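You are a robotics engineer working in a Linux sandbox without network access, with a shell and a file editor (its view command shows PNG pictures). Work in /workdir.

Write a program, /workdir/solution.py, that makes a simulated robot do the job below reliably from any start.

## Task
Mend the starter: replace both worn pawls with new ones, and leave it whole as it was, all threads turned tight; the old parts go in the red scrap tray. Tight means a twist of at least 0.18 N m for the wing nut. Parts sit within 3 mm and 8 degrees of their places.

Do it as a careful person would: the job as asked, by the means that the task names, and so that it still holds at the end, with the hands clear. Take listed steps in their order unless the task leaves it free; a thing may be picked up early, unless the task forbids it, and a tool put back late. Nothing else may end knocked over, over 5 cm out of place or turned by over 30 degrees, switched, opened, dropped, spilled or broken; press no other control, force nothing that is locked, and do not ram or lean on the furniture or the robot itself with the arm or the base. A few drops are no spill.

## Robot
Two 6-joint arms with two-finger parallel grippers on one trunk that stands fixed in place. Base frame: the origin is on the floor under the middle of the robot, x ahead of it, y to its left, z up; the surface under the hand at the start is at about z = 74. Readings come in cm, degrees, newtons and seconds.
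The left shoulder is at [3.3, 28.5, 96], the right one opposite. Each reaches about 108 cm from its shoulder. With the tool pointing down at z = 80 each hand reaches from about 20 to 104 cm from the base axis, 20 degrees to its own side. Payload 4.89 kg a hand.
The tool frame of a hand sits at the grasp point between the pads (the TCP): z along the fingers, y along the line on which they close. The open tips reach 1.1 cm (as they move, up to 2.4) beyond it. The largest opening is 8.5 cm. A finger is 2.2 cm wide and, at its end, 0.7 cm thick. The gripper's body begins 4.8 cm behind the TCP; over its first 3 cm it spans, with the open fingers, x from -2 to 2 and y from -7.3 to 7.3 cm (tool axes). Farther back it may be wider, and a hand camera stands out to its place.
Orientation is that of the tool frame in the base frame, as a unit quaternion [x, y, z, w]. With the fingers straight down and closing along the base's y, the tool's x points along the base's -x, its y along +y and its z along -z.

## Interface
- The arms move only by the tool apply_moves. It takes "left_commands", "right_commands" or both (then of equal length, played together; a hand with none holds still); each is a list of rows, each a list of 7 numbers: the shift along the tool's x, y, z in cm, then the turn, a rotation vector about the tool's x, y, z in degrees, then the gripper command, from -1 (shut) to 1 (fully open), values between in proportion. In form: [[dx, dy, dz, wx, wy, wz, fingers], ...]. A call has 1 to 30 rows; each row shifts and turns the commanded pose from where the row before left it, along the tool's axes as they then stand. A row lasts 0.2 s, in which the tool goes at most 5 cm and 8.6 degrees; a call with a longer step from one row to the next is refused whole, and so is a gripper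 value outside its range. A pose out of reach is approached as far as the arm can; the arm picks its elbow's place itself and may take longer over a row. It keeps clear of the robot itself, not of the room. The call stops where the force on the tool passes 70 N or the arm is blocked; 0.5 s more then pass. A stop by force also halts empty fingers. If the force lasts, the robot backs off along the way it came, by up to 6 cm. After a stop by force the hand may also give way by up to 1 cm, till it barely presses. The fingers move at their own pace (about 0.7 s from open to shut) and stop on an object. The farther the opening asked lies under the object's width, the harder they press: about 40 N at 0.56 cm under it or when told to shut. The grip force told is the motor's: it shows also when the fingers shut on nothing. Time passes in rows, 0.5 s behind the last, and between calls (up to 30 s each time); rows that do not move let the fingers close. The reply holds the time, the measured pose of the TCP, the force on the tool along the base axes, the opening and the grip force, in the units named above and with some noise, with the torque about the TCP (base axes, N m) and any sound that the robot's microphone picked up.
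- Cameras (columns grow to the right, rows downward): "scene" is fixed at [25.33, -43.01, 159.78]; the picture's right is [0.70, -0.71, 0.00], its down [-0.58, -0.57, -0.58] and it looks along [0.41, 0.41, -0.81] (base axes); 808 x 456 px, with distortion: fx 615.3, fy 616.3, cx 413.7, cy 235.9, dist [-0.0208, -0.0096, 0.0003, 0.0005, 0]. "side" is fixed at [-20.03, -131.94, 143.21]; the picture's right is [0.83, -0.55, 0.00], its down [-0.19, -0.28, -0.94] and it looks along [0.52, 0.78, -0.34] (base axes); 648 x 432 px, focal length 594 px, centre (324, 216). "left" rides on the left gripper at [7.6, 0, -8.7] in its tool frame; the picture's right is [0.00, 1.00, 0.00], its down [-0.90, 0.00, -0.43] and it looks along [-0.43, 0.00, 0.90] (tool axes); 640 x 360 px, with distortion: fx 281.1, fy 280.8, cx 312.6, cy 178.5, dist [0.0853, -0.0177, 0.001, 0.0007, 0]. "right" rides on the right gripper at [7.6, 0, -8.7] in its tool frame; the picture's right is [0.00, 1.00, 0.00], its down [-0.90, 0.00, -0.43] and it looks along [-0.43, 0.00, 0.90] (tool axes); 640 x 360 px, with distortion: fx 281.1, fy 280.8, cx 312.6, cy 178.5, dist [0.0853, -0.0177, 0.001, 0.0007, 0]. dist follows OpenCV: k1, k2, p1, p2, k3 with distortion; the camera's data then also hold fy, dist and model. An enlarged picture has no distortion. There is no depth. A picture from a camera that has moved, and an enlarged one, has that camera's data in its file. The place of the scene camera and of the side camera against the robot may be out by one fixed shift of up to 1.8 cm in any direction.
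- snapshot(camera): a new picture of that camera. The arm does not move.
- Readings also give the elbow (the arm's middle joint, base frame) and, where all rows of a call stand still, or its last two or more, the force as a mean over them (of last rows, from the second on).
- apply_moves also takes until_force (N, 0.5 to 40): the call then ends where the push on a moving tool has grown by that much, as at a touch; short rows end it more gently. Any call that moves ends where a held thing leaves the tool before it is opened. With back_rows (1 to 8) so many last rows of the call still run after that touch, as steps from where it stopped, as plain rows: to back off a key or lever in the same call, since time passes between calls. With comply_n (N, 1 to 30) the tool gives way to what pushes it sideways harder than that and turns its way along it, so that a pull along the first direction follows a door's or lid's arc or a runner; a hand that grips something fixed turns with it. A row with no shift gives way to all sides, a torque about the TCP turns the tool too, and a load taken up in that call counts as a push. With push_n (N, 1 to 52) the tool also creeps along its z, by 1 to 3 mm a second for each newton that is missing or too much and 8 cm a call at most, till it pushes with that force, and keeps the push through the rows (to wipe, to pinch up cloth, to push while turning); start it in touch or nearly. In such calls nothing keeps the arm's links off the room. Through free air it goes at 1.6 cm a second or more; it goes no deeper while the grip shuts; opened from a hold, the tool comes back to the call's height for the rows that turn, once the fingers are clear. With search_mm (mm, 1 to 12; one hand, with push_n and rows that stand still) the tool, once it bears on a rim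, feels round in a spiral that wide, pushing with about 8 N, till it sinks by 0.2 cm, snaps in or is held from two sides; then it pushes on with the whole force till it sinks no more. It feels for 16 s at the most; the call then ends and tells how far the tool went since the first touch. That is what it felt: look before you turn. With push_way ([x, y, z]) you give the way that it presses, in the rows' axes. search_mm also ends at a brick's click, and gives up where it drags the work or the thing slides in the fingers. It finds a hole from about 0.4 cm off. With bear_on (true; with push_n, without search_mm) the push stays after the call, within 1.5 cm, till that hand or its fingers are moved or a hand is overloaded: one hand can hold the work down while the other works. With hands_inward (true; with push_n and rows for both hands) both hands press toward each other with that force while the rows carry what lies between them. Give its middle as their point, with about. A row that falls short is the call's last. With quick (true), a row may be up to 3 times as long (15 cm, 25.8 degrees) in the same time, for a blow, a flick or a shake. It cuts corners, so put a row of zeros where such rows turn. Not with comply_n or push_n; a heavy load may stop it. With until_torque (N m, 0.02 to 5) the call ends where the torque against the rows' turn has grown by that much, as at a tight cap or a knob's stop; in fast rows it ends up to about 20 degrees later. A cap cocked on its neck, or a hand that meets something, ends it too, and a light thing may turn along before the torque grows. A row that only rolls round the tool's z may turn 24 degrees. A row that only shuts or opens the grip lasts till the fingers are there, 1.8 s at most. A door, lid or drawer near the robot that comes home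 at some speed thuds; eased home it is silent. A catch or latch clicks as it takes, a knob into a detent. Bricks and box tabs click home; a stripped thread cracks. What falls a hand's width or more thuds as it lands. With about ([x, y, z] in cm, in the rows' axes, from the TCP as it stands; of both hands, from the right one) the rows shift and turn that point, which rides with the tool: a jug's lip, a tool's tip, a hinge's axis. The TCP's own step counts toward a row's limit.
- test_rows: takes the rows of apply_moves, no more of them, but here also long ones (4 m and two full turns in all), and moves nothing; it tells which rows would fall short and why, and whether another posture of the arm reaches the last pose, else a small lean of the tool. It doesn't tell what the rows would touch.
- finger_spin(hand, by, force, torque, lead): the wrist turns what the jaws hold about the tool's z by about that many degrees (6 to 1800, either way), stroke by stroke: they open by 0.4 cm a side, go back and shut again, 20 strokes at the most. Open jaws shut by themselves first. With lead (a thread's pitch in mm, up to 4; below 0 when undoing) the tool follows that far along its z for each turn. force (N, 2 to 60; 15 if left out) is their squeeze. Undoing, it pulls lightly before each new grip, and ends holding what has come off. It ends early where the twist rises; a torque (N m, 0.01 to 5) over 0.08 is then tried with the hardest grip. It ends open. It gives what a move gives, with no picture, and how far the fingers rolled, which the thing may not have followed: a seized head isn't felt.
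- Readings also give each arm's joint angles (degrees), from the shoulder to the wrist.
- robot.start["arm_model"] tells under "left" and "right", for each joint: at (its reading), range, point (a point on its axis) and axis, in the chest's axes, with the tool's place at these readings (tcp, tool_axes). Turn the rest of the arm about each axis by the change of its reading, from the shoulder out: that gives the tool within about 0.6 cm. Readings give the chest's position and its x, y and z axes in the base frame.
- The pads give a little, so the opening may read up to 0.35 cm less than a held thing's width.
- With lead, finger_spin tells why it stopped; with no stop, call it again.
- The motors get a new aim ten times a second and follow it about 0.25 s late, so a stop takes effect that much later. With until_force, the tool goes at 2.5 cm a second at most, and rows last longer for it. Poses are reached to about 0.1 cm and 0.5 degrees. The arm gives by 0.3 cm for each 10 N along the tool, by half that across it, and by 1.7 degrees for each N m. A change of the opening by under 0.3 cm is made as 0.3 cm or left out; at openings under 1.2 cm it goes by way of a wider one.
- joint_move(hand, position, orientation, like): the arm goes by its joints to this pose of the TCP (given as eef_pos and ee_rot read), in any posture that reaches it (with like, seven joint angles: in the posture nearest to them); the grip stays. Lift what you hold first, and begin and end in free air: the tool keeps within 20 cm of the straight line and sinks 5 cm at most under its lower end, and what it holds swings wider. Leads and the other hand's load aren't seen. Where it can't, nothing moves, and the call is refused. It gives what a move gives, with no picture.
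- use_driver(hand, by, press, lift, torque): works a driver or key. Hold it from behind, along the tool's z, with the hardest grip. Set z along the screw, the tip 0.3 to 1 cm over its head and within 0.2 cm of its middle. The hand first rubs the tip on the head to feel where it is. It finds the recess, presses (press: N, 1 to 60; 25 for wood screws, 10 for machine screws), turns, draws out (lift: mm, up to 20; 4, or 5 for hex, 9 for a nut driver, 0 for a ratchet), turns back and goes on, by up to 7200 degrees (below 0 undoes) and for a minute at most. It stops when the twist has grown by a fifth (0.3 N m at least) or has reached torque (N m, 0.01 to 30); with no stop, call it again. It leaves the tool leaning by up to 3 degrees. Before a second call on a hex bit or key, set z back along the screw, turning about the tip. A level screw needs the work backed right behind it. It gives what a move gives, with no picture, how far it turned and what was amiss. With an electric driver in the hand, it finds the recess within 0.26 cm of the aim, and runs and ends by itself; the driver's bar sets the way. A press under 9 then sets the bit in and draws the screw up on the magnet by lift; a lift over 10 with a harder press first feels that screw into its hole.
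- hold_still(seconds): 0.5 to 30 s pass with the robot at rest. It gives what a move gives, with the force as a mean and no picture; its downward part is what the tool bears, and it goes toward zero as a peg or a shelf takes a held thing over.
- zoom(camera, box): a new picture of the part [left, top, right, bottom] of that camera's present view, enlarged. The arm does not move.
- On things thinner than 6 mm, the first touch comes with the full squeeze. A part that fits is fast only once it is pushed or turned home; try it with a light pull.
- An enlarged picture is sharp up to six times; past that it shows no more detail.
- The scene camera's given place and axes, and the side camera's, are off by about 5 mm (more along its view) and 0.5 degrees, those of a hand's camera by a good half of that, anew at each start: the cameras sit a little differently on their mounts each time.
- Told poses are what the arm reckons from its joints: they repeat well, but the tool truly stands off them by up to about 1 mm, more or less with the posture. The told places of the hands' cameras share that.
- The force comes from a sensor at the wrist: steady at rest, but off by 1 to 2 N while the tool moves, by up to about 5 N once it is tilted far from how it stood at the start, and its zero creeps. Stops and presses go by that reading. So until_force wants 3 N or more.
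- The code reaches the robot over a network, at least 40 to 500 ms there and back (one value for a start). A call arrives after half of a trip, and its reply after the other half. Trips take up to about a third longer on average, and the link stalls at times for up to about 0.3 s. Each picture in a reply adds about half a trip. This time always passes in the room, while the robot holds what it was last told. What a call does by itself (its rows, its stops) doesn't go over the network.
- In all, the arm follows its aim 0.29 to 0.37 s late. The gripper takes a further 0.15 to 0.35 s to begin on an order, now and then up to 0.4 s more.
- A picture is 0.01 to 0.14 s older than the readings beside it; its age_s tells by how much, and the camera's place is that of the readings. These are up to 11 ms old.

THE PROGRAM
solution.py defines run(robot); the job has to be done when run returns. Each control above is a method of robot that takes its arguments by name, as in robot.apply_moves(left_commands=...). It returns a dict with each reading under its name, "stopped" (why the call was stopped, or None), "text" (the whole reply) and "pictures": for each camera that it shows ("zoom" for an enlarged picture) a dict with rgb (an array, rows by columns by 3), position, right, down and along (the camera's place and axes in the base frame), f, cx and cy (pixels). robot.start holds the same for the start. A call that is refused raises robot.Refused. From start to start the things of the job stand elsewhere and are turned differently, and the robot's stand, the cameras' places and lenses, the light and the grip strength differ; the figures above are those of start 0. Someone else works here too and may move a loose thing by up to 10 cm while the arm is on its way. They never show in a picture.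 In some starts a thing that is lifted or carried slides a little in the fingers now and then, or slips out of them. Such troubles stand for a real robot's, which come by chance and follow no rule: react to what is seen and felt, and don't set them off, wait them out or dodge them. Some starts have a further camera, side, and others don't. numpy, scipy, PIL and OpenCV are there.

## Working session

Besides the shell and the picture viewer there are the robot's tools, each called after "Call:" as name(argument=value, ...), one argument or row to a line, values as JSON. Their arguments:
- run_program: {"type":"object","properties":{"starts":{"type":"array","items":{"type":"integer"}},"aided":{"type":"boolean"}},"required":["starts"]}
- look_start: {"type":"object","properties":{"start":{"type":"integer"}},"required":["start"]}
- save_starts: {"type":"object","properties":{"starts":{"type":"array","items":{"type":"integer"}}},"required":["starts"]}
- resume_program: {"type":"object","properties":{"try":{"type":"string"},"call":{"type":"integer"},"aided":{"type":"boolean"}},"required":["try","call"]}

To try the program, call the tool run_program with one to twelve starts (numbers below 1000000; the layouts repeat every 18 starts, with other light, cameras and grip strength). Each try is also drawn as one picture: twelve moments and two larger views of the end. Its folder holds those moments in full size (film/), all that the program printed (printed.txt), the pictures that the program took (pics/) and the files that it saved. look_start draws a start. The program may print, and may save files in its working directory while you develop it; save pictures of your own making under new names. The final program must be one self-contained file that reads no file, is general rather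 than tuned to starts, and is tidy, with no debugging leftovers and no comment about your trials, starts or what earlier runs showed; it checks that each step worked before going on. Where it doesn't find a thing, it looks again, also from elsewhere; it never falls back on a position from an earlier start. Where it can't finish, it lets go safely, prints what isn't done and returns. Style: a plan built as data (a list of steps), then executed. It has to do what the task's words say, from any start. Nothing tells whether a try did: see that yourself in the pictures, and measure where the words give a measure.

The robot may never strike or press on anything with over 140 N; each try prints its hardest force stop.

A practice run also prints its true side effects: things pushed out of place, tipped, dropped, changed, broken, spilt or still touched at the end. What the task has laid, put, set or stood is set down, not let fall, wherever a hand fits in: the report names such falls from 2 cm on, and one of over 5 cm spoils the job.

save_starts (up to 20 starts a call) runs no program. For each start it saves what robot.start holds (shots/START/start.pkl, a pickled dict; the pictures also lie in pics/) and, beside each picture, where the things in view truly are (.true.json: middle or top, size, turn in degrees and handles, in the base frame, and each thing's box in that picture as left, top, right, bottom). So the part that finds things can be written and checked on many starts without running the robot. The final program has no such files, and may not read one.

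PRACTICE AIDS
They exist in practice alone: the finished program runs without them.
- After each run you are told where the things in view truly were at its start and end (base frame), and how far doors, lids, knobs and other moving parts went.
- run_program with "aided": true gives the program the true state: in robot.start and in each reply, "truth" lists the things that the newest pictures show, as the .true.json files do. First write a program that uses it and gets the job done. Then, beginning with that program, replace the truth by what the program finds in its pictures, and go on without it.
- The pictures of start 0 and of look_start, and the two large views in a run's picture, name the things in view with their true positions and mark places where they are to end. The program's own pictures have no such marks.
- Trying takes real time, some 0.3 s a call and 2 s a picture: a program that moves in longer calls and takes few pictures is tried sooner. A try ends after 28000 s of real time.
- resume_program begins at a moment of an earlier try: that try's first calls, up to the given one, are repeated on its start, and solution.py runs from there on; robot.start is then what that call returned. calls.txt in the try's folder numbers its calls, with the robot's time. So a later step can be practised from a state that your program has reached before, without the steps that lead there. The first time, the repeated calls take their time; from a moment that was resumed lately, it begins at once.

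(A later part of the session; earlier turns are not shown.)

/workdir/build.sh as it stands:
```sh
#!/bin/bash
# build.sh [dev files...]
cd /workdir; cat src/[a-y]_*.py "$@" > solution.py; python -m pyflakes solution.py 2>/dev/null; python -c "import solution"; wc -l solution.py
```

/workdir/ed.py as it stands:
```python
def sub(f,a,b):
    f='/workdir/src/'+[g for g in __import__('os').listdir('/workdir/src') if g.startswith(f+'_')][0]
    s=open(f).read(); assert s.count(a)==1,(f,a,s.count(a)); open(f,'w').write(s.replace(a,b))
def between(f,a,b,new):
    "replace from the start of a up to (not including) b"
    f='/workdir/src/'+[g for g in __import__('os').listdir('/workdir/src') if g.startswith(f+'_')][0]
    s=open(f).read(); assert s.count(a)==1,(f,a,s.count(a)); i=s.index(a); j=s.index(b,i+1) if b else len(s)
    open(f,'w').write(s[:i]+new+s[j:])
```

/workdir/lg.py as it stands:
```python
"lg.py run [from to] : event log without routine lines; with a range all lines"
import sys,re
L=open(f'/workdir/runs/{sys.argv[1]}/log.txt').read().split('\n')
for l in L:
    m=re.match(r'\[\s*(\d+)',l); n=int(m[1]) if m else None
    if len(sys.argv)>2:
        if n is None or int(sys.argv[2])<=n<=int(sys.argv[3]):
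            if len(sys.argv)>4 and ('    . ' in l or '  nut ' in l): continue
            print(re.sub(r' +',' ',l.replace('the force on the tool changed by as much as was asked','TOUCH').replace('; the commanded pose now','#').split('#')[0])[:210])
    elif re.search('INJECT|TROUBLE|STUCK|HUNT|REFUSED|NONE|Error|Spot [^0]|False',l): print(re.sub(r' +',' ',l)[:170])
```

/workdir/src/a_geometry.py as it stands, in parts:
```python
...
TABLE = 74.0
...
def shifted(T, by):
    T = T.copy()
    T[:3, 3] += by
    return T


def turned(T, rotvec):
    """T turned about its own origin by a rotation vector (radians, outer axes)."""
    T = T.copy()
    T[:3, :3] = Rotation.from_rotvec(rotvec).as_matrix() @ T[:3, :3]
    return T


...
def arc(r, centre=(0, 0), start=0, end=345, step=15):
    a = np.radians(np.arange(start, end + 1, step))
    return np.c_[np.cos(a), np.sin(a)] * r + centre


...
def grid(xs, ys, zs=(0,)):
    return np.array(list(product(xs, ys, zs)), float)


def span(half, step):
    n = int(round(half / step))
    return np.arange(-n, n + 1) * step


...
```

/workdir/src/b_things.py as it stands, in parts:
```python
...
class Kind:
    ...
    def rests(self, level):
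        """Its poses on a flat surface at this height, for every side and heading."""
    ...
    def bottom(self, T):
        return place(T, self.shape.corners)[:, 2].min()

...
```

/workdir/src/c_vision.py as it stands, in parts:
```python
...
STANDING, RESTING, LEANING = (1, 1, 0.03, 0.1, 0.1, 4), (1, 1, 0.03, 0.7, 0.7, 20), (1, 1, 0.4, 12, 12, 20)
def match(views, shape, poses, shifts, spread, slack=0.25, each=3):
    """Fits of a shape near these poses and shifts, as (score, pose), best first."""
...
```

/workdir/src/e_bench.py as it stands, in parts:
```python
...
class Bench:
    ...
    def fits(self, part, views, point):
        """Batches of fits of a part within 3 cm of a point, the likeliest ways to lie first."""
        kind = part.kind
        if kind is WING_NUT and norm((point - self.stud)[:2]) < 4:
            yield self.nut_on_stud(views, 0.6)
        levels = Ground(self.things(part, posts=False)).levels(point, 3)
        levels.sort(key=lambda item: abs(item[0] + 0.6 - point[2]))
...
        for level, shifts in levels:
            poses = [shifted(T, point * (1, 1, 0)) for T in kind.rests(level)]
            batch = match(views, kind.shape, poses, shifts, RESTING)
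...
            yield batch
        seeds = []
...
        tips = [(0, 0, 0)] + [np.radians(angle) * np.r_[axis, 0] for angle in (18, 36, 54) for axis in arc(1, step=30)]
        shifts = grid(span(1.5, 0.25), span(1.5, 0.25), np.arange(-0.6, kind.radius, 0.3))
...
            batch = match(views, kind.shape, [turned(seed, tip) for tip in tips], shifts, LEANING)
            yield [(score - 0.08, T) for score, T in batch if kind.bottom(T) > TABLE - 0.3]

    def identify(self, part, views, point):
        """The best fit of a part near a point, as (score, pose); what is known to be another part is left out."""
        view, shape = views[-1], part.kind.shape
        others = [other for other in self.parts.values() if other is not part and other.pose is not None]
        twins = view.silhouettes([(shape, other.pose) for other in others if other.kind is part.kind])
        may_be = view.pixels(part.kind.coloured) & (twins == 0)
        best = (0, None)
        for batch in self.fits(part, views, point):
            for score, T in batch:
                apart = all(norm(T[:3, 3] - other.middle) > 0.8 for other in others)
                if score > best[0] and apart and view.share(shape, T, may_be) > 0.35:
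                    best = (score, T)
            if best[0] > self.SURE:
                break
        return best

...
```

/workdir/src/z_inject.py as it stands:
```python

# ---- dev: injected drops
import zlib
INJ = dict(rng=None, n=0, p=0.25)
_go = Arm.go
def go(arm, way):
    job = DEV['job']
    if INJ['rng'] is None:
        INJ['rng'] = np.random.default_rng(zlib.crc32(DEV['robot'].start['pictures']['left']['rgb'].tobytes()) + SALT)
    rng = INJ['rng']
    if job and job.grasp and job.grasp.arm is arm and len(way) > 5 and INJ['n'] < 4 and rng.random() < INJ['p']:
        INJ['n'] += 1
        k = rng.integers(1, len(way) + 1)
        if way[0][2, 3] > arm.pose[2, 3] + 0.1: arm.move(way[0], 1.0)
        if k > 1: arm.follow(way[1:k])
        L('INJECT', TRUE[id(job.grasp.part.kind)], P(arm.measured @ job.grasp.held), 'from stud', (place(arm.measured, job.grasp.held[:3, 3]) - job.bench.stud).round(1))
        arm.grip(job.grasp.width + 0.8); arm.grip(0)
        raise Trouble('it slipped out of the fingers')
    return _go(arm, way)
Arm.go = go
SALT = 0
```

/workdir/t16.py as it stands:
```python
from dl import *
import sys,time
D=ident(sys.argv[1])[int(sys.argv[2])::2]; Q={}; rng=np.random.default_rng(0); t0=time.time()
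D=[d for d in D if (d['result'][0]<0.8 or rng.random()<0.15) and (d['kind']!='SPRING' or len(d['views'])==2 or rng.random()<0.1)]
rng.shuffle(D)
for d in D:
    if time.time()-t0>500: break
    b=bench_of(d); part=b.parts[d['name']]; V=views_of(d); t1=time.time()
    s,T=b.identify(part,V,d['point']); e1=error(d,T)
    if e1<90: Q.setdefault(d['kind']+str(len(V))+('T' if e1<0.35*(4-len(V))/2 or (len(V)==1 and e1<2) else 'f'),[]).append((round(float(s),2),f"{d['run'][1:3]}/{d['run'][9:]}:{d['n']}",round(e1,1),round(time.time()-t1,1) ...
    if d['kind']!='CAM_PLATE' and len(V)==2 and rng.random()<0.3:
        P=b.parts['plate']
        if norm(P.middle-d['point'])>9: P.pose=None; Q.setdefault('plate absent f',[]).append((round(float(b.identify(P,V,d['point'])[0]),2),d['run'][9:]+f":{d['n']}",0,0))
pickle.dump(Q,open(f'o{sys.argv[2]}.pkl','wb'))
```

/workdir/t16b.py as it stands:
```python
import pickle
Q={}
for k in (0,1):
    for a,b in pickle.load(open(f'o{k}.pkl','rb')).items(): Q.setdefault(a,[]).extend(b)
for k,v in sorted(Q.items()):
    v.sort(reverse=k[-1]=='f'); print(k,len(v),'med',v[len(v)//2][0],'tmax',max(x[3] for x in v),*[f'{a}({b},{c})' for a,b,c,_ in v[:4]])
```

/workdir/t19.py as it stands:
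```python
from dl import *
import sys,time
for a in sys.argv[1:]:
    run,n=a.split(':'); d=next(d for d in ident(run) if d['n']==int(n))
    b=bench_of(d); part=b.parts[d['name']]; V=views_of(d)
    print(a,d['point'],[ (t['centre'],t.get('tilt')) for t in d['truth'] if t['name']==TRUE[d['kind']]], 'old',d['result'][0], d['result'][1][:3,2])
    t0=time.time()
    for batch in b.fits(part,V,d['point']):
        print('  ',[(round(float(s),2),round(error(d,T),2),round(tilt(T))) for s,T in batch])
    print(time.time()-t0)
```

View /workdir/pics/m.png

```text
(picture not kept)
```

```bash
cd /workdir && export OMP_NUM_THREADS=1 && python - <<'E'
from ed import *
between('e',"        seeds = []\n        for level, shifts in levels:","    def identify(",'''        level_fits = []
        for level, shifts in levels:
            poses = [shifted(T, point * (1, 1, 0)) for T in kind.rests(level)]
            batch = match(views, kind.shape, poses, shifts, RESTING)
            level_fits += batch
            yield batch
        seeds = []
        for _, T in sorted(level_fits, key=lambda fit: -fit[0]):
            if len(seeds) < 3 and all(T[2, :3] @ seed[2, :3] < 0.9 or norm((T - seed)[:3, 3]) > 1.5 for seed in seeds):
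                seeds.append(T)
        tips = [(0, 0, 0)] + [np.radians(angle) * np.r_[axis, 0] for angle in (18, 36, 54) for axis in arc(1, step=30)]
        shifts = grid(span(1.5, 0.25), span(1.5, 0.25), np.arange(-0.6, kind.radius, 0.3))
        for seed in seeds:
            batch = match(views, kind.shape, [turned(seed, tip) for tip in tips], shifts, LEANING)
            yield [(score - 0.08, T) for score, T in batch if kind.bottom(T) > TABLE - 0.3]

''')
E
python t19.py 015_start25:161 015_start25:326 | sed 's/np.float64//g'
```

```text
015_start25:161 [ 85.49  -20.157  75.7  ] [([86.1, -21.4, 75.6], 19)] old 0.6983870967741935 [ 0.016 -0.324  0.946]
   [(0.34, (0.34), 180), (0.29, (0.22), 0)]
   [(0.31, (0.98), 180), (0.2, (0.98), 0)]
   [(0.43, (0.68), 167), (0.37, (0.2), 176), (0.36, (0.1), 170), (0.33, (0.11), 169), (0.3, (0.36), 165), (0.27, (0.48), 149)]
   [(0.77, (0.08), 20), (0.77, (0.07), 20), (0.76, (0.08), 20), (0.76, (0.08), 20), (0.66, (0.03), 20), (0.6, (0.1), 18), (0.55, (0.19), 16), (0.23, (0.34), 14)]
1.5958776473999023
015_start25:326 [ 85.995 -21.368  75.727] [([86.1, -21.4, 75.6], 19)] old 0.5731898238747554 [ 0.014 -0.296  0.955]
   [(0.34, (0.3), 180), (0.27, (0.2), 0)]
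   [(0.33, (0.98), 180), (0.2, (0.99), 0)]
   [(0.4, (0.45), 169), (0.37, (0.23), 175), (0.35, (0.13), 172), (0.35, (0.53), 168), (0.34, (0.09), 168), (0.27, (0.35), 146)]
   [(0.81, (0.08), 20), (0.79, (0.07), 20), (0.79, (0.07), 20), (0.79, (0.04), 20), (0.79, (0.08), 20), (0.79, (0.05), 20), (0.57, (0.07), 19), (0.46, (0.32), 13), (0.22, (0.46), 15)]
1.6608302593231201
```

```bash
cd /workdir && export OMP_NUM_THREADS=1 && (timeout 560 python t16.py '01[45]_*' 0 & timeout 560 python t16.py '01[45]_*' 1; wait) ; python t16b.py; ./build.sh src/z_dev.py src/z_inject.py
```

```text
CAM_PLATE2T 46 med 0.79 tmax 2.7 0.69(14/15:387,0.1) 0.69(14/17:300,0.2) 0.72(14/17:175,0.1) 0.73(14/16:277,0.1)
CAM_PLATE2f 2 med 0.1 tmax 2.6 0.25(14/13:163,9.8) 0.1(14/12:262,12.6)
NEW_PAWL1T 12 med 0.8 tmax 1.7 0.7(14/15:327,0.3) 0.72(15/18:333,1.0) 0.73(14/15:31,0.2) 0.75(15/19:16,0.2)
NEW_PAWL1f 56 med 0.4 tmax 1.9 0.69(14/15:310,8.9) 0.68(15/18:334,10.3) 0.68(15/18:330,8.9) 0.63(14/15:45,25.9)
NEW_PAWL2T 16 med 0.98 tmax 1.3 0.92(15/28:320,0.1) 0.96(14/13:266,0.1) 0.97(15/19:274,0.1) 0.97(15/19:300,0.1)
NEW_PAWL2f 11 med 0.35 tmax 4.1 0.54(15/28:247,3.0) 0.53(15/22:245,15.3) 0.51(15/19:266,7.3) 0.44(14/15:336,11.6)
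SPRING1T 7 med 0.64 tmax 1.5 0.45(15/21:205,1.2) 0.61(15/33:170,0.1) 0.63(15/21:414,0.2) 0.64(15/33:153,0.1)
SPRING1f 15 med 0.36 tmax 2.0 0.65(15/33:309,17.7) 0.55(15/33:489,20.8) 0.55(15/21:275,12.2) 0.54(15/33:271,2.1)
SPRING2T 48 med 0.71 tmax 3.8 0.62(15/33:431,0.1) 0.63(15/33:225,0.1) 0.63(15/33:500,0.1) 0.64(14/17:320,0.0)
SPRING2f 12 med 0.31 tmax 4.2 0.41(15/33:293,19.9) 0.41(15/21:293,16.3) 0.4(15/21:289,16.3) 0.35(15/33:475,16.1)
WING_NUT1T 1 med 0.85 tmax 0.5 0.85(14/13:342,0.1)
WING_NUT2T 20 med 0.9 tmax 2.4 0.78(14/17:337,0.1) 0.79(14/13:346,0.1) 0.81(15/21:141,0.2) 0.85(14/17:154,0.1)
WING_NUT2f 2 med 0.19 tmax 4.3 0.3(15/21:132,2.9) 0.19(14/13:338,4.8)
WORN_PAWL1T 1 med 0.99 tmax 0.5 0.99(15/23:214,0.1)
WORN_PAWL1f 3 med 0.42 tmax 1.6 0.5(14/7:247,17.7) 0.42(14/7:249,31.3) 0.36(14/7:237,26.1)
WORN_PAWL2T 14 med 0.91 tmax 2.3 0.79(15/22:173,0.1) 0.8(14/7:198,0.2) 0.81(14/17:217,0.1) 0.82(15/25:220,0.1)
plate absent f 33 med 0.12 tmax 0 0.32(19:266,0) 0.31(22:173,0) 0.29(22:293,0) 0.29(18:204,0)
1653 solution.py
```

Call:
run_program(
  starts=[19,21,23,33,25,26,27,29,30,31],
  aided=true,
)

```text
start 19: the program ran to its end; ended at 857 s after 439 calls; force stops 0; side effects: none; picture: runs/016_start19/film.png
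truly, at the start (base frame, cm): new pawl middle [68.9, -10.2, 74.5], turned 27.0 degrees; new pawl middle [65.1, -23.5, 74.5], turned 157.0 degrees; cam plate middle [80.5, 0.0, 80.0], turned -90.0 degrees; brake spring middle [80.5, 0.0, 81.4], turned -90.0 degrees; wing nut middle [80.5, 0.0, 83.2], turned -90.0 degrees; worn pawl middle [81.5, -2.5, 78.8], turned -90.0 degrees; worn pawl middle [79.5, 2.5, 78.8], turned 90.0 degrees; red scrap tray top [78.8, 31.8, 74.4], turned -102.0 degrees; scrap tray middle [78.8, 31.8, 75.5], turned -102.0 degrees
truly, at the end (base frame, cm): new pawl middle [79.5, 2.4, 78.8], turned 91.0 degrees; new pawl middle [81.5, -2.5, 78.8], turned -90.0 degrees; cam plate middle [80.6, 0.0, 80.0], turned -19.0 degrees; brake spring middle [80.5, 0.0, 81.4], turned -31.0 degrees; wing nut middle [80.5, 0.0, 83.2], turned 145.0 degrees; worn pawl middle [78.8, 31.7, 74.9], turned 13.0 degrees; worn pawl middle [78.6, 27.2, 74.9], turned 87.0 degrees; red scrap tray top [78.8, 31.8, 74.4], turned -102.0 degrees
scrap the second worn pawl: it slipped out of the fingers
screw the wing nut on tight: it slipped out of the fingers
screw the wing nut on tight: the thread did not take
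screw the wing nut on tight: it slipped out of the fingers
Done: new pawls fitted, worn pawls in the tray, wing nut tight.
calls 439 time 856.9 cpu 99

start 21: the program ran to its end; ended at 1236 s after 682 calls; force stops 0; side effects: starter spring on the floor; picture: runs/016_start21/film.png
truly, at the start (base frame, cm): new pawl middle [69.5, -7.2, 74.5], turned -44.0 degrees; new pawl middle [85.1, -6.8, 74.5], turned 54.0 degrees; cam plate middle [75.5, 10.0, 80.0], turned -90.0 degrees; brake spring middle [75.5, 10.0, 81.4], turned -90.0 degrees; wing nut middle [75.5, 10.0, 83.2], turned -90.0 degrees; worn pawl middle [76.5, 7.5, 78.8], turned -90.0 degrees; worn pawl middle [74.5, 12.5, 78.8], turned 90.0 degrees; red scrap tray top [69.4, 38.2, 74.4], turned -69.0 degrees; scrap tray middle [69.4, 38.2, 75.5], turned -69.0 degrees
truly, at the end (base frame, cm): new pawl middle [69.5, -7.2, 74.5], turned -44.0 degrees; new pawl middle [85.1, -6.8, 74.5], turned 54.0 degrees; cam plate middle [75.5, 10.0, 80.0], turned -90.0 degrees; brake spring middle [-30.3, -114.9, 0.8], turned 127.0 degrees; wing nut middle [64.5, 17.3, 74.8], turned -27.0 degrees; worn pawl middle [76.5, 7.5, 78.8], turned -90.0 degrees; worn pawl middle [74.5, 12.5, 78.8], turned 90.0 degrees; red scrap tray top [69.4, 38.2, 74.4], turned -69.0 degrees; scrap tray middle [69.4, 38.2, 75.5], turned -69.0 degrees
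take off the wing nut: it slipped out of the fingers
take off the spring: it slipped out of the fingers
take off the spring: the arm fell short
take off the spring: the arm fell short
take off the spring: a part is nowhere to be seen
Not done: take off the spring; take off the cam plate; find the worn pawls; scrap the first worn pawl; scrap the second worn pawl; fit the first new pawl; fit the second new pawl; see that the first still sits; put on the cam plate; put on the spring; screw the wing nut on tight
calls 682 time 1235.5 cpu 662

start 23: the program ran to its end; ended at 1116 s after 552 calls; force stops 0; side effects: none; picture: runs/016_start23/film.png
truly, at the start (base frame, cm): new pawl middle [70.1, -3.0, 74.5], turned 146.0 degrees; new pawl middle [71.9, -8.8, 74.5], turned -32.0 degrees; cam plate middle [80.5, 10.0, 80.0], turned -90.0 degrees; brake spring middle [80.5, 10.0, 81.4], turned -90.0 degrees; wing nut middle [80.5, 10.0, 83.2], turned -90.0 degrees; worn pawl middle [81.5, 7.5, 78.8], turned -90.0 degrees; worn pawl middle [79.5, 12.5, 78.8], turned 90.0 degrees; red scrap tray top [70.6, 37.9, 74.4], turned -116.0 degrees; scrap tray middle [70.6, 37.9, 75.5], turned -116.0 degrees
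truly, at the end (base frame, cm): new pawl middle [81.6, 7.5, 78.8], turned -90.0 degrees; new pawl middle [79.4, 12.5, 78.8], turned 90.0 degrees; cam plate middle [80.5, 10.0, 80.0], turned -28.0 degrees; brake spring middle [80.4, 9.9, 81.4], turned -30.0 degrees; wing nut middle [80.5, 10.0, 83.2], turned 108.0 degrees; worn pawl middle [70.5, 37.7, 74.9], turned 18.0 degrees; worn pawl middle [68.1, 37.5, 74.9], turned 101.0 degrees; red scrap tray top [70.6, 37.9, 74.4], turned -116.0 degrees; scrap tray middle [70.6, 37.9, 75.5], turned -116.0 degrees
scrap the second worn pawl: it slipped out of the fingers
fit the first new pawl: the fingers did not get hold of it
fit the second new pawl: it slipped out of the fingers
Done: new pawls fitted, worn pawls in the tray, wing nut tight.
calls 552 time 1115.9 cpu 157

start 33: the program ran to its end; ended at 1385 s after 723 calls; force stops 0; side effects: none; picture: runs/016_start33/film.png
truly, at the start (base frame, cm): new pawl middle [76.1, 1.2, 74.5], turned -8.0 degrees; new pawl middle [55.7, -14.2, 74.5], turned -121.0 degrees; cam plate middle [65.5, 10.0, 80.0], turned -90.0 degrees; brake spring middle [65.5, 10.0, 81.4], turned -90.0 degrees; wing nut middle [65.5, 10.0, 83.2], turned -90.0 degrees; worn pawl middle [66.5, 7.5, 78.8], turned -90.0 degrees; worn pawl middle [64.5, 12.5, 78.8], turned 90.0 degrees; red scrap tray top [70.7, 36.7, 74.4], turned -74.0 degrees; scrap tray middle [70.7, 36.7, 75.5], turned -74.0 degrees
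truly, at the end (base frame, cm): new pawl middle [66.5, 7.4, 78.8], turned -90.0 degrees; new pawl middle [64.5, 12.5, 78.8], turned 90.0 degrees; cam plate middle [65.5, 10.0, 80.0], turned -33.0 degrees; brake spring middle [64.0, -2.7, 74.8], turned 180.0 degrees; wing nut middle [49.5, 9.3, 75.0], turned 8.0 degrees; worn pawl middle [70.6, 37.0, 74.9], turned 12.0 degrees; worn pawl middle [68.0, 37.4, 74.9], turned -162.0 degrees; red scrap tray top [70.7, 36.7, 74.4], turned -74.0 degrees; scrap tray middle [70.7, 36.7, 75.5], turned -74.0 degrees
take off the spring: it slipped out of the fingers
fit the first new pawl: it slipped out of the fingers
put on the spring: it slipped out of the fingers
put on the spring: a part is nowhere to be seen
Not done: put on the spring; screw the wing nut on tight
calls 723 time 1384.5 cpu 475

start 25: the program ran to its end; ended at 1064 s after 510 calls; force stops 0; side effects: none; picture: runs/016_start25/film.png
truly, at the start (base frame, cm): new pawl middle [70.5, -22.2, 74.5], turned 171.0 degrees; new pawl middle [75.2, -45.2, 74.5], turned -164.0 degrees; cam plate middle [85.5, -10.0, 80.0], turned -90.0 degrees; brake spring middle [85.5, -10.0, 81.4], turned -90.0 degrees; wing nut middle [85.5, -10.0, 83.2], turned -90.0 degrees; worn pawl middle [86.5, -12.5, 78.8], turned -90.0 degrees; worn pawl middle [84.5, -7.5, 78.8], turned 90.0 degrees; red scrap tray top [99.2, 16.6, 74.4], turned -82.0 degrees
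truly, at the end (base frame, cm): new pawl middle [86.5, -12.5, 78.8], turned -90.0 degrees; new pawl middle [84.5, -7.5, 78.8], turned 90.0 degrees; cam plate middle [85.5, -10.0, 80.0], turned 19.0 degrees; brake spring middle [85.4, -10.1, 81.4], turned -34.0 degrees; wing nut middle [85.5, -10.0, 83.2], turned 134.0 degrees; worn pawl middle [96.8, 14.2, 74.9], turned -172.0 degrees; worn pawl middle [100.7, 16.7, 74.9], turned 82.0 degrees; red scrap tray top [99.2, 16.6, 74.4], turned -82.0 degrees
take off the cam plate: it slipped out of the fingers
scrap the first worn pawl: it slipped out of the fingers
scrap the first worn pawl: it slipped out of the fingers
scrap the second worn pawl: it slipped out of the fingers
put on the cam plate: it slipped out of the fingers
Done: new pawls fitted, worn pawls in the tray, wing nut tight.
calls 510 time 1064.3 cpu 86

start 26: the program ran to its end; ended at 1209 s after 567 calls; force stops 0; side effects: none; picture: runs/016_start26/film.png
truly, at the start (base frame, cm): new pawl middle [73.4, -27.4, 74.5], turned -16.0 degrees; new pawl middle [62.8, -7.6, 74.5], turned -144.0 degrees; cam plate middle [80.5, -10.0, 80.0], turned -90.0 degrees; brake spring middle [80.5, -10.0, 81.4], turned -90.0 degrees; wing nut middle [80.5, -10.0, 83.2], turned -90.0 degrees; worn pawl middle [81.5, -12.5, 78.8], turned -90.0 degrees; worn pawl middle [79.5, -7.5, 78.8], turned 90.0 degrees; red scrap tray top [80.9, 23.3, 74.4], turned -114.0 degrees; scrap tray middle [80.9, 23.3, 75.5], turned -114.0 degrees
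truly, at the end (base frame, cm): new pawl middle [81.5, -12.5, 78.8], turned -90.0 degrees; new pawl middle [79.5, -7.6, 78.8], turned 90.0 degrees; cam plate middle [80.5, -10.0, 80.0], turned 73.0 degrees; brake spring middle [80.5, -10.1, 81.4], turned -137.0 degrees; wing nut middle [80.5, -10.0, 83.2], turned 138.0 degrees; worn pawl middle [79.7, 20.6, 74.9], turned -137.0 degrees; worn pawl middle [81.4, 24.7, 74.9], turned -127.0 degrees; red scrap tray top [80.9, 23.3, 74.4], turned -114.0 degrees
take off the wing nut: it slipped out of the fingers
take off the spring: it slipped out of the fingers
take off the cam plate: it slipped out of the fingers
fit the first new pawl: it slipped out of the fingers
fit the first new pawl: it slipped out of the fingers
Done: new pawls fitted, worn pawls in the tray, wing nut tight.
calls 567 time 1209.3 cpu 104

start 27: the program ran to its end; ended at 1005 s after 463 calls; force stops 0; side effects: none; picture: runs/016_start27/film.png
truly, at the start (base frame, cm): new pawl middle [59.4, -20.0, 74.5], turned 121.0 degrees; new pawl middle [43.5, -17.2, 74.5], turned 85.0 degrees; cam plate middle [65.5, -5.0, 80.0], turned -90.0 degrees; brake spring middle [65.5, -5.0, 81.4], turned -90.0 degrees; wing nut middle [65.5, -5.0, 83.2], turned -90.0 degrees; worn pawl middle [66.5, -7.5, 78.8], turned -90.0 degrees; worn pawl middle [64.5, -2.5, 78.8], turned 90.0 degrees; red scrap tray top [79.3, 14.7, 74.4], turned -76.0 degrees; leaflet middle [91.5, -18.4, 87.3], turned -99.0 degrees; scrap tray middle [79.3, 14.7, 75.5], turned -76.0 degrees
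truly, at the end (base frame, cm): new pawl middle [66.5, -7.5, 78.8], turned -90.0 degrees; new pawl middle [64.5, -2.6, 78.8], turned 90.0 degrees; cam plate middle [65.5, -5.0, 80.0], turned -83.0 degrees; brake spring middle [65.5, -5.0, 81.4], turned -14.0 degrees; wing nut middle [65.5, -5.0, 83.2], turned 142.0 degrees; worn pawl middle [79.5, 14.6, 74.9], turned 0.0 degrees; worn pawl middle [78.6, 17.6, 74.9], turned 137.0 degrees; red scrap tray top [79.3, 14.7, 74.4], turned -76.0 degrees
take off the wing nut: it slipped out of the fingers
take off the cam plate: it slipped out of the fingers
put on the cam plate: it slipped out of the fingers
put on the spring: it slipped out of the fingers
Done: new pawls fitted, worn pawls in the tray, wing nut tight.
calls 463 time 1005.4 cpu 73

start 29: the program ran to its end; ended at 927 s after 486 calls; force stops 0; side effects: none; picture: runs/016_start29/film.png
truly, at the start (base frame, cm): new pawl middle [89.0, -19.2, 74.5], turned 147.0 degrees; new pawl middle [74.7, -12.8, 74.5], turned -14.0 degrees; cam plate middle [85.5, -5.0, 80.0], turned -90.0 degrees; brake spring middle [85.5, -5.0, 81.4], turned -90.0 degrees; wing nut middle [85.5, -5.0, 83.2], turned -90.0 degrees; worn pawl middle [86.5, -7.5, 78.8], turned -90.0 degrees; worn pawl middle [84.5, -2.5, 78.8], turned 90.0 degrees; red scrap tray top [87.7, 15.6, 74.4], turned -108.0 degrees
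truly, at the end (base frame, cm): new pawl middle [84.5, -2.5, 78.8], turned 89.0 degrees; new pawl middle [86.5, -7.5, 78.8], turned -90.0 degrees; cam plate middle [85.5, -5.0, 80.0], turned 2.0 degrees; brake spring middle [85.5, -5.0, 81.4], turned 47.0 degrees; wing nut middle [85.5, -5.0, 83.2], turned 138.0 degrees; worn pawl middle [88.5, 11.7, 74.9], turned -170.0 degrees; worn pawl middle [87.8, 15.5, 74.9], turned 92.0 degrees; red scrap tray top [87.7, 15.6, 74.4], turned -108.0 degrees
take off the spring: it slipped out of the fingers
scrap the first worn pawl: it slipped out of the fingers
scrap the second worn pawl: it slipped out of the fingers
put on the cam plate: it slipped out of the fingers
Done: new pawls fitted, worn pawls in the tray, wing nut tight.
calls 486 time 927.4 cpu 73

start 30: the program ran to its end; ended at 280 s after 171 calls; force stops 0; side effects: none; picture: runs/016_start30/film.png
truly, at the start (base frame, cm): new pawl middle [57.2, -15.8, 74.5], turned 53.0 degrees; new pawl middle [59.0, -32.8, 74.5], turned -112.0 degrees; cam plate middle [65.5, 0.0, 80.0], turned -90.0 degrees; brake spring middle [65.5, 0.0, 81.4], turned -90.0 degrees; wing nut middle [65.5, 0.0, 83.2], turned -90.0 degrees; worn pawl middle [66.5, -2.5, 78.8], turned -90.0 degrees; worn pawl middle [64.5, 2.5, 78.8], turned 90.0 degrees; red scrap tray top [59.2, 25.5, 74.4], turned -63.0 degrees; scrap tray middle [59.2, 25.5, 75.5], turned -63.0 degrees
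truly, at the end (base frame, cm): new pawl middle [57.2, -15.8, 74.5], turned 53.0 degrees; new pawl middle [59.0, -32.8, 74.5], turned -112.0 degrees; cam plate middle [65.5, 0.0, 80.0], turned -90.0 degrees; brake spring middle [65.5, 0.0, 81.4], turned -90.0 degrees; wing nut middle [65.5, 0.0, 83.2], turned -90.0 degrees; worn pawl middle [66.5, -2.5, 78.8], turned -90.0 degrees; worn pawl middle [64.5, 2.5, 78.8], turned 90.0 degrees; red scrap tray top [59.2, 25.5, 74.4], turned -63.0 degrees; scrap tray middle [59.2, 25.5, 75.5], turned -63.0 degrees
Not done: find the stud; take off the wing nut; take off the spring; take off the cam plate; find the worn pawls; scrap the first worn pawl; scrap the second worn pawl; fit the first new pawl; fit the second new pawl; see that the first still sits; put on the cam plate; put on the spring; screw the wing nut on tight
calls 171 time 280.0 cpu 42

start 31: the program ran to its end; ended at 526 s after 315 calls; force stops 0; side effects: none; picture: runs/016_start31/film.png
truly, at the start (base frame, cm): new pawl middle [64.5, -4.6, 74.5], turned 140.0 degrees; new pawl middle [52.6, -3.8, 74.5], turned 19.0 degrees; cam plate middle [65.5, 10.0, 80.0], turned -90.0 degrees; brake spring middle [65.5, 10.0, 81.4], turned -90.0 degrees; wing nut middle [65.5, 10.0, 83.2], turned -90.0 degrees; worn pawl middle [66.5, 7.5, 78.8], turned -90.0 degrees; worn pawl middle [64.5, 12.5, 78.8], turned 90.0 degrees; red scrap tray top [59.8, 38.2, 74.4], turned -78.0 degrees; scrap tray middle [59.8, 38.2, 75.5], turned -78.0 degrees
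truly, at the end (base frame, cm): new pawl middle [64.5, -4.6, 74.5], turned 140.0 degrees; new pawl middle [52.6, -3.8, 74.5], turned 19.0 degrees; cam plate middle [65.5, 10.0, 80.0], turned -90.0 degrees; brake spring middle [65.5, 10.0, 81.4], turned -90.0 degrees; wing nut middle [49.4, 10.6, 75.0], turned -172.0 degrees; worn pawl middle [66.5, 7.5, 78.8], turned -90.0 degrees; worn pawl middle [64.5, 12.5, 78.8], turned 90.0 degrees; red scrap tray top [59.8, 38.2, 74.4], turned -78.0 degrees; scrap tray middle [59.8, 38.2, 75.5], turned -78.0 degrees
take off the wing nut: a part is nowhere to be seen
Not done: take off the wing nut; take off the spring; take off the cam plate; find the worn pawls; scrap the first worn pawl; scrap the second worn pawl; fit the first new pawl; fit the second new pawl; see that the first still sits; put on the cam plate; put on the spring; screw the wing nut on tight
calls 315 time 526.4 cpu 223
```

```bash
cd /workdir && python lg.py 016_start30 0 75 | grep -v '    \. ' | cut -c1-200 | head -60; echo; python lg.py 016_start31 | head -20; grep -n "identify\|  nut\|calib" runs/016_start31/log.txt | cut -c1-200 | head -40
```

```text
[ 0 0] ===== check the right camera
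[ 1 1] . r 1 [58.81, -22.94, 109.52] q7 6.0 w 8.53 F [-0.2, 0.1, 0.1] Mz -0.01 
[ 3 1] calibrated right False [ 7.64 -0.02 -8.56]
[ 4 4] . r 5 [46.82, -22.94, 109.54] q7 7.8 w 8.53 F [0.5, 0.1, -0.8] Mz -0.01 
[ 6 4] calibrated right False [ 7.64 -0.02 -8.56]
[ 7 6] . r 4 [46.77, -32.95, 109.51] q7 -6.2 w 8.53 F [0.4, 0.0, 0.2] Mz 0.0 
[ 9 6] calibrated right False [ 7.64 -0.02 -8.56]
[ 10 9] . r 5 [58.8, -32.95, 109.54] q7 -4.8 w 8.53 F [0.2, 0.0, 0.3] Mz -0.01 
[ 12 9] calibrated right False [ 7.64 -0.02 -8.56]
[ 12 9] ===== check the left camera
[ 13 11] . l 1 [62.85, 27.89, 111.98] q7 0.7 w 8.53 F [0.1, 0.2, -0.1] Mz 0.01 
[ 15 11] calibrated left False [ 7.71 -0.13 -8.64]
[ 16 14] . l 5 [50.89, 27.92, 111.9] q7 0.9 w 8.53 F [0.2, -0.1, -0.4] Mz 0.0 
[ 18 14] calibrated left False [ 7.71 -0.13 -8.64]
[ 19 17] . l 5 [50.8, 37.9, 111.96] q7 -12.2 w 8.53 F [-0.1, -0.1, -0.4] Mz -0.01 
[ 21 17] calibrated left False [ 7.71 -0.13 -8.64]
[ 22 19] . l 5 [62.86, 37.88, 111.92] q7 -9.5 w 8.53 F [0.2, -0.5, -0.4] Mz -0.01 
[ 24 19] calibrated left False [ 7.71 -0.13 -8.64]
[ 24 19] ===== find the starter
[ 25 23] . l 8 [45.04, 41.97, 102.96] q7 -20.1 w 8.53 F [0.3, 0.1, -0.3] Mz 0.01 
[ 26 27] . r 15 [66.03, 0.06, 103.99] q7 24.5 w 8.53 F [0.1, 0.1, -0.2] Mz -0.02 
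[ 27 27] fixture 0.84 [65.02 -0.15 74. ] yaw 0 tilt 0
[ 28 27] starter [64.98 -0.14 74. ] yaw 0 tilt 0
[ 28 27] ===== find the scrap tray
[ 29 38] . r 3 [60.99, -0.1, 104.01] q7 26.2 w 8.53 F [0.9, 0.0, 0.3] Mz 0.01 
[ 30 38] fixture 0.84 [58.69 25.39 74. ] yaw 117 tilt 0
[ 31 38] tray [58.71 25.44 74. ] yaw 117 tilt 0
[ 31 38] ===== find the new pawls
[ 32 42] . r 1 [61.0, -0.09, 104.0] q7 26.2 w 8.53 F [0.9, 0.2, 0.5] Mz 0.01 
[ 34 42] sides 1 [0.97, 0.52, 0.8]
[ 34 42] identify new pawl 1 at [ 56.9 -15.6 74.6] 0.97 [ 56.69 -15.9 74.55] yaw 143 tilt 0 | true [57.2, -15.8, 74.5] yaw 143.0 tilt 0 err [-0.51 -0.1 0.05]
[ 35 42] sides 1 [0.84, 0.38, 0.66]
[ 35 42] identify new pawl 1 at [ 58.5 -32.6 74.6] 0.84 [ 58.47 -32.99 74.55] yaw -22 tilt 0 | true [59.0, -32.8, 74.5] yaw -22.0 tilt 0 err [-0.53 -0.19 0.05]
[ 36 47] . r 9 [44.96, -14.14, 103.97] q7 19.3 w 8.53 F [0.2, 0.4, 0.2] Mz -0.01 
[ 38 50] . r 9 [62.99, -22.18, 104.01] q7 6.3 w 8.53 F [0.4, -0.1, -0.2] Mz 0.0 
[ 40 54] . r 13 [33.95, -16.15, 103.99] q7 22.2 w 8.53 F [0.4, 0.1, -0.2] Mz 0.02 
[ 42 58] . r 12 [45.01, -41.99, 103.02] q7 -20.1 w 8.53 F [0.2, 0.2, -0.2] Mz -0.03 
[ 43 62] . l 12 [45.01, 13.9, 104.04] q7 19.6 w 8.53 F [0.1, -0.4, -0.6] Mz 0.0 
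[ 45 65] . l 9 [63.01, 21.93, 103.99] q7 6.5 w 8.53 F [0.0, -0.2, -0.7] Mz 0.01 
[ 47 69] . l 13 [33.99, 15.98, 103.98] q7 22.4 w 8.53 F [0.4, 0.1, -0.7] Mz -0.01 
[ 48 69] ===== find the stud
[ 49 73] . l 15 [65.03, -0.11, 89.76] q7 39.6 w 8.53 F [0.0, -0.4, -0.3] Mz 0.01 
[ 51 77] . l 11 [65.04, -0.07, 89.71] q7 -40.2 w 8.53 F [-0.1, -0.2, -0.6] Mz 0.01 
[ 52 77] nut 0.55 [64.76 0.67 84.05] yaw 90 tilt 0 | true [65.5, 0.0, 83.2] yaw -90.0 tilt 0 err [-0.74 0.67 0.85]
[ 52 77] starter [64.76 0.67 74. ] yaw 0 tilt 0
[ 53 82] . l 20 [45.0, 42.05, 102.96] q7 -20.4 w 8.53 F [0.5, 0.1, -0.6] Mz 0.01 
[ 54 88] . r 20 [64.73, 0.68, 89.72] q7 -39.7 w 8.53 F [0.0, -0.3, 0.1] Mz 0.0 
[ 56 91] . r 11 [64.71, 0.69, 89.72] q7 40.0 w 8.53 F [0.5, -0.5, 0.4] Mz -0.03 
[ 57 91] nut 0.55 [ 6.519e+01 -5.000e-02 8.313e+01] yaw 90 tilt 0 | true [65.5, 0.0, 83.2] yaw -90.0 tilt 0 err [-0.31 -0.05 -0.07]
[ 58 93] . r 1 [64.71, 0.69, 89.73] q7 39.9 w 8.53 F [0.3, -0.4, 0.3] Mz -0.02 
[ 60 96] . r 11 [64.76, 0.66, 89.69] q7 -40.2 w 8.53 F [0.7, -0.2, 0.4] Mz -0.01 
[ 61 96] nut 0.54 [ 6.520e+01 -4.000e-02 8.312e+01] yaw 90 tilt 0 | true [65.5, 0.0, 83.2] yaw -90.0 tilt 0 err [-0.3 -0.04 -0.08]
[ 62 98] . r 1 [64.75, 0.66, 89.69] q7 -40.1 w 8.53 F [0.6, -0.3, 0.1] Mz -0.02 
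[ 64 102] . r 11 [64.76, 0.66, 89.7] q7 39.9 w 8.53 F [0.4, -0.2, 0.4] Mz -0.02 
[ 65 102] nut 0.54 [ 6.519e+01 -5.000e-02 8.312e+01] yaw 90 tilt 0 | true [65.5, 0.0, 83.2] yaw -90.0 tilt 0 err [-0.31 -0.05 -0.08]
[ 66 104] . r 1 [64.75, 0.67, 89.7] q7 39.8 w 8.53 F [0.6, 0.0, 0.2] Mz -0.02 
[ 68 107] . r 11 [64.75, 0.68, 89.71] q7 -39.9 w 8.53 F [0.4, -0.3, 0.5] Mz -0.02 
[ 69 107] nut 0.55 [ 6.518e+01 -4.000e-02 8.312e+01] yaw 90 tilt 0 | true [65.5, 0.0, 83.2] yaw -90.0 tilt 0 err [-0.32 -0.04 -0.08]
[ 70 109] . r 1 [64.75, 0.68, 89.72] q7 -39.8 w 8.53 F [0.6, 0.0, 0.5] Mz -0.02 
[ 72 113] . r 11 [64.75, 0.69, 89.67] q7 39.8 w 8.53 F [0.0, 0.4, 0.4] Mz -0.03 

[ 6 3] calibrated left False [ 7.69 -0.13 -8.65]
[ 9 5] calibrated left False [ 7.69 -0.13 -8.65]
[ 12 7] calibrated left False [ 7.69 -0.13 -8.65]
[ 15 9] calibrated left False [ 7.69 -0.13 -8.65]
[146 249] HUNT wing nut [49.49 10.47 74.99]
[312 520] STUCK a part is nowhere to be seen
3:[  3     2] calibrated right True [ 7.71 -0.19 -8.79]
6:[  6     3] calibrated left False [ 7.69 -0.13 -8.65]
8:[  9     5] calibrated left False [ 7.69 -0.13 -8.65]
10:[ 12     7] calibrated left False [ 7.69 -0.13 -8.65]
12:[ 15     9] calibrated left False [ 7.69 -0.13 -8.65]
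25:[ 25    33] identify new pawl 1 at [52.4 -3.7 74.6] 0.99 [52.1  -3.78 74.55] yaw 108 tilt 0 | true [52.6, -3.8, 74.5] yaw 109.0 tilt 0 err [-0.5   0.02  0.05]
27:[ 26    33] identify new pawl 1 at [64.3 -4.5 74.6] 0.97 [64.16 -4.73 74.55] yaw -130 tilt 0 | true [64.5, -4.6, 74.5] yaw 230.0 tilt 0 err [-0.34 -0.13  0.05]
40:[ 45    74]   nut 0.88 [65.47 10.02 83.25] yaw 90 tilt 0 | true [65.5, 10.0, 83.2] yaw -90.0 tilt 0 err [-0.03  0.02  0.05]
45:[ 50    87]   nut 0.64 [65.46 10.11 82.82] yaw 90 tilt 1 | true [65.5, 10.0, 83.2] yaw -90.0 tilt 0 err [-0.04  0.11 -0.38]
50:[ 54    92]   nut 0.64 [65.46  9.96 82.81] yaw 90 tilt 1 | true [65.5, 10.0, 83.2] yaw -90.0 tilt 0 err [-0.04 -0.04 -0.39]
51:[ 54    92] identify wing nut 2 at [65.5 10.  83.2] 0.64 [65.46  9.96 82.81] yaw 90 tilt 1 | true [65.5, 10.0, 83.2] yaw -90.0 tilt 0 err [-0.04 -0.04 -0.39]
55:[ 58   101]   nut 0.66 [65.54 10.03 83.19] yaw 90 tilt 0 | true [65.5, 10.0, 83.2] yaw -90.0 tilt 0 err [ 0.04  0.03 -0.01]
61:[ 64   111]   nut 0.66 [65.53 10.03 83.2 ] yaw 90 tilt 0 | true [65.5, 10.0, 83.3] yaw 90.0 tilt 0 err [ 0.03  0.03 -0.1 ]
66:[ 69   120]   nut 0.7 [65.52 10.03 83.32] yaw 90 tilt 0 | true [65.5, 10.0, 83.3] yaw -90.0 tilt 0 err [0.02 0.03 0.02]
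72:[ 75   130]   nut 0.69 [65.51 10.03 83.34] yaw 90 tilt 0 | true [65.5, 10.0, 83.4] yaw 91.0 tilt 0 err [ 0.01  0.03 -0.06]
77:[ 80   139]   nut 0.68 [65.53 10.03 83.41] yaw 90 tilt 0 | true [65.5, 10.0, 83.5] yaw -89.0 tilt 0 err [ 0.03  0.03 -0.09]
83:[ 86   149]   nut 0.7 [65.53 10.03 83.47] yaw 91 tilt 0 | true [65.5, 10.0, 83.5] yaw 91.0 tilt 0 err [ 0.03  0.03 -0.03]
88:[ 91   158]   nut 0.7 [65.53 10.03 83.52] yaw 90 tilt 0 | true [65.5, 10.0, 83.6] yaw -89.0 tilt 0 err [ 0.03  0.03 -0.08]
93:[ 96   167]   nut 0.71 [65.53 10.03 83.6 ] yaw 91 tilt 0 | true [65.5, 10.0, 83.6] yaw 91.0 tilt 0 err [0.03 0.03 0.  ]
99:[102   176]   nut 0.74 [65.52 10.03 83.66] yaw 91 tilt 0 | true [65.5, 10.0, 83.7] yaw -89.0 tilt 0 err [ 0.02  0.03 -0.04]
104:[107   185]   nut 0.69 [65.53 10.03 83.7 ] yaw 90 tilt 1 | true [65.5, 10.0, 83.8] yaw 91.0 tilt 0 err [ 0.03  0.03 -0.1 ]
110:[113   195]   nut 0.7 [65.53 10.03 83.78] yaw 91 tilt 1 | true [65.5, 10.0, 83.8] yaw -89.0 tilt 0 err [ 0.03  0.03 -0.02]
116:[119   205]   nut 0.72 [65.52 10.03 83.85] yaw 91 tilt 1 | true [65.5, 10.0, 83.9] yaw 91.0 tilt 0 err [ 0.02  0.03 -0.05]
122:[125   215]   nut 0.72 [65.51 10.03 83.94] yaw 91 tilt 0 | true [65.5, 10.0, 84.0] yaw -89.0 tilt 0 err [ 0.01  0.03 -0.06]
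128:[131   225]   nut 0.68 [65.52 10.02 83.92] yaw 101 tilt 0 | true [65.5, 10.0, 84.0] yaw 101.0 tilt 0 err [ 0.02  0.02 -0.08]
143:[146   249] identify wing nut 2 at [49.5 10.5 75. ] 0.52 [49.33 10.76 75.01] yaw 8 tilt 0 | true [49.4, 10.6, 75.0] yaw -172.0 tilt 0 err [-0.07  0.16  0.01]
147:[150   256] identify wing nut 1 at [69.  23.5 74.6] 0 None | true [49.4, 10.6, 75.0] yaw -172.0 tilt 0 err [19.55 12.89 -0.4 ]
148:[151   256] identify wing nut 1 at [69.4 -1.8 74.6] 0 None | true [49.4, 10.6, 75.0] yaw -172.0 tilt 0 err [ 20.03 -12.39  -0.4 ]
149:[152   256] identify wing nut 1 at [49.3 10.5 74.6] 0.78 [49.21 10.56 75.  ] yaw 8 tilt 0 | true [49.4, 10.6, 75.0] yaw -172.0 tilt 0 err [-0.19 -0.04  0.  ]
152:[156   265] identify wing nut 2 at [49.2 10.6 75. ] 0.47 [49.32 10.79 75.  ] yaw 8 tilt 0 | true [49.4, 10.6, 75.0] yaw -172.0 tilt 0 err [-0.08  0.19  0.  ]
155:[160   275] identify wing nut 1 at [ 67.2 -57.7  74.6] 0 None | true [49.4, 10.6, 75.0] yaw -172.0 tilt 0 err [ 17.76 -68.33  -0.4 ]
156:[161   275] identify wing nut 1 at [69.8 48.6 74.6] 0 None | true [49.4, 10.6, 75.0] yaw -172.0 tilt 0 err [20.35 38.   -0.4 ]
157:[162   275] identify wing nut 1 at [ 72.3 -51.1  74.6] 0 None | true [49.4, 10.6, 75.0] yaw -172.0 tilt 0 err [ 22.93 -61.67  -0.4 ]
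158:[163   275] identify wing nut 1 at [54.  -2.3 74.6] 0.23 [55.9  -0.14 75.  ] yaw -2 tilt 0 | true [49.4, 10.6, 75.0] yaw -172.0 tilt 0 err [  6.5  -10.74   0.  ]
159:[164   275] identify wing nut 1 at [23.2 -0.8 74.6] 0 None | true [49.4, 10.6, 75.0] yaw -172.0 tilt 0 err [-26.19 -11.41  -0.4 ]
160:[165   275] identify wing nut 1 at [49.7 10.4 74.6] 0.78 [49.55 10.69 75.  ] yaw 8 tilt 0 | true [49.4, 10.6, 75.0] yaw -172.0 tilt 0 err [ 0.15  0.09 -0.  ]
161:[166   275] identify wing nut 1 at [54.5 10.5 74.6] 0.22 [55.44 12.61 74.97] yaw -53 tilt 180 | true [49.4, 10.6, 75.0] yaw -172.0 tilt 0 err [ 6.04  2.01 -0.03]
162:[167   275] identify wing nut 1 at [54.5  5.5 74.6] 0.18 [56.18  8.13 75.87] yaw -154 tilt 90 | true [49.4, 10.6, 75.0] yaw -172.0 tilt 0 err [ 6.78 -2.47  0.87]
164:[170   288] identify wing nut 1 at [53.8 -2.7 74.6] 0.17 [56.66  0.32 76.07] yaw -139 tilt 180 | true [49.4, 10.6, 75.0] yaw -172.0 tilt 0 err [  7.26 -10.28   1.07]
165:[171   288] identify wing nut 1 at [86.  38.3 74.6] 0 None | true [49.4, 10.6, 75.0] yaw -172.0 tilt 0 err [36.64 27.69 -0.4 ]
```

```bash
cd /workdir && cat ds.py | head -40; ls runs/016_start30 runs/016_start30/pics | head -30
```

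```text
"ds.py RUN : replay and store every identify call (without pixels) in runs/RUN/ident.pkl"
import rp, sys, pickle, copy, glob, numpy as np
run=sys.argv[1]; out=[]
def hook(G):
    names={id(G[k]):k for k in ('WING_NUT','SPRING','CAM_PLATE','NEW_PAWL','WORN_PAWL')}
    def tag(r,*a,**k): r.n=G['DEV']['n']
    G['spy'](G['Arm'],'look',tag)
    def after(r,b,part,views,p):
        out.append(dict(n=G['DEV']['n'],name=next(k for k,v in b.parts.items() if v is part),kind=names[id(part.kind)],point=p.copy(),result=r,
            views=[dict(n=v.n,pic={k:x for k,x in v.picture.items() if k!='rgb'},camera=v.camera,blinds=v.blinds) for v in views],
            bench=dict(starter=b.starter,reel=b.reel,tray=b.tray,poses={k:None if v.pose is None else v.pose.copy() for k,v in b.parts.items()}),
            truth=G['DEV']['truth']))
    G['spy'](G['Bench'],'identify',after)
G,job,r=rp.replay(run,10000,hook)
pickle.dump(out,open(f'runs/{run}/ident.pkl','wb')); print(run,len(out),r.n)
runs/016_start30:
calls.pkl
calls.txt
film
film.png
log.txt
pics
printed.txt
solution.py

runs/016_start30/pics:
000_left.json
000_left.png
000_right.json
000_right.png
000_scene.json
000_scene.png
000_side.json
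000_side.png
002_zoom.json
002_zoom.png
003_zoom.json
003_zoom.png
005_zoom.json
005_zoom.png
006_zoom.json
006_zoom.png
009_zoom.json
009_zoom.png
010_zoom.json
```

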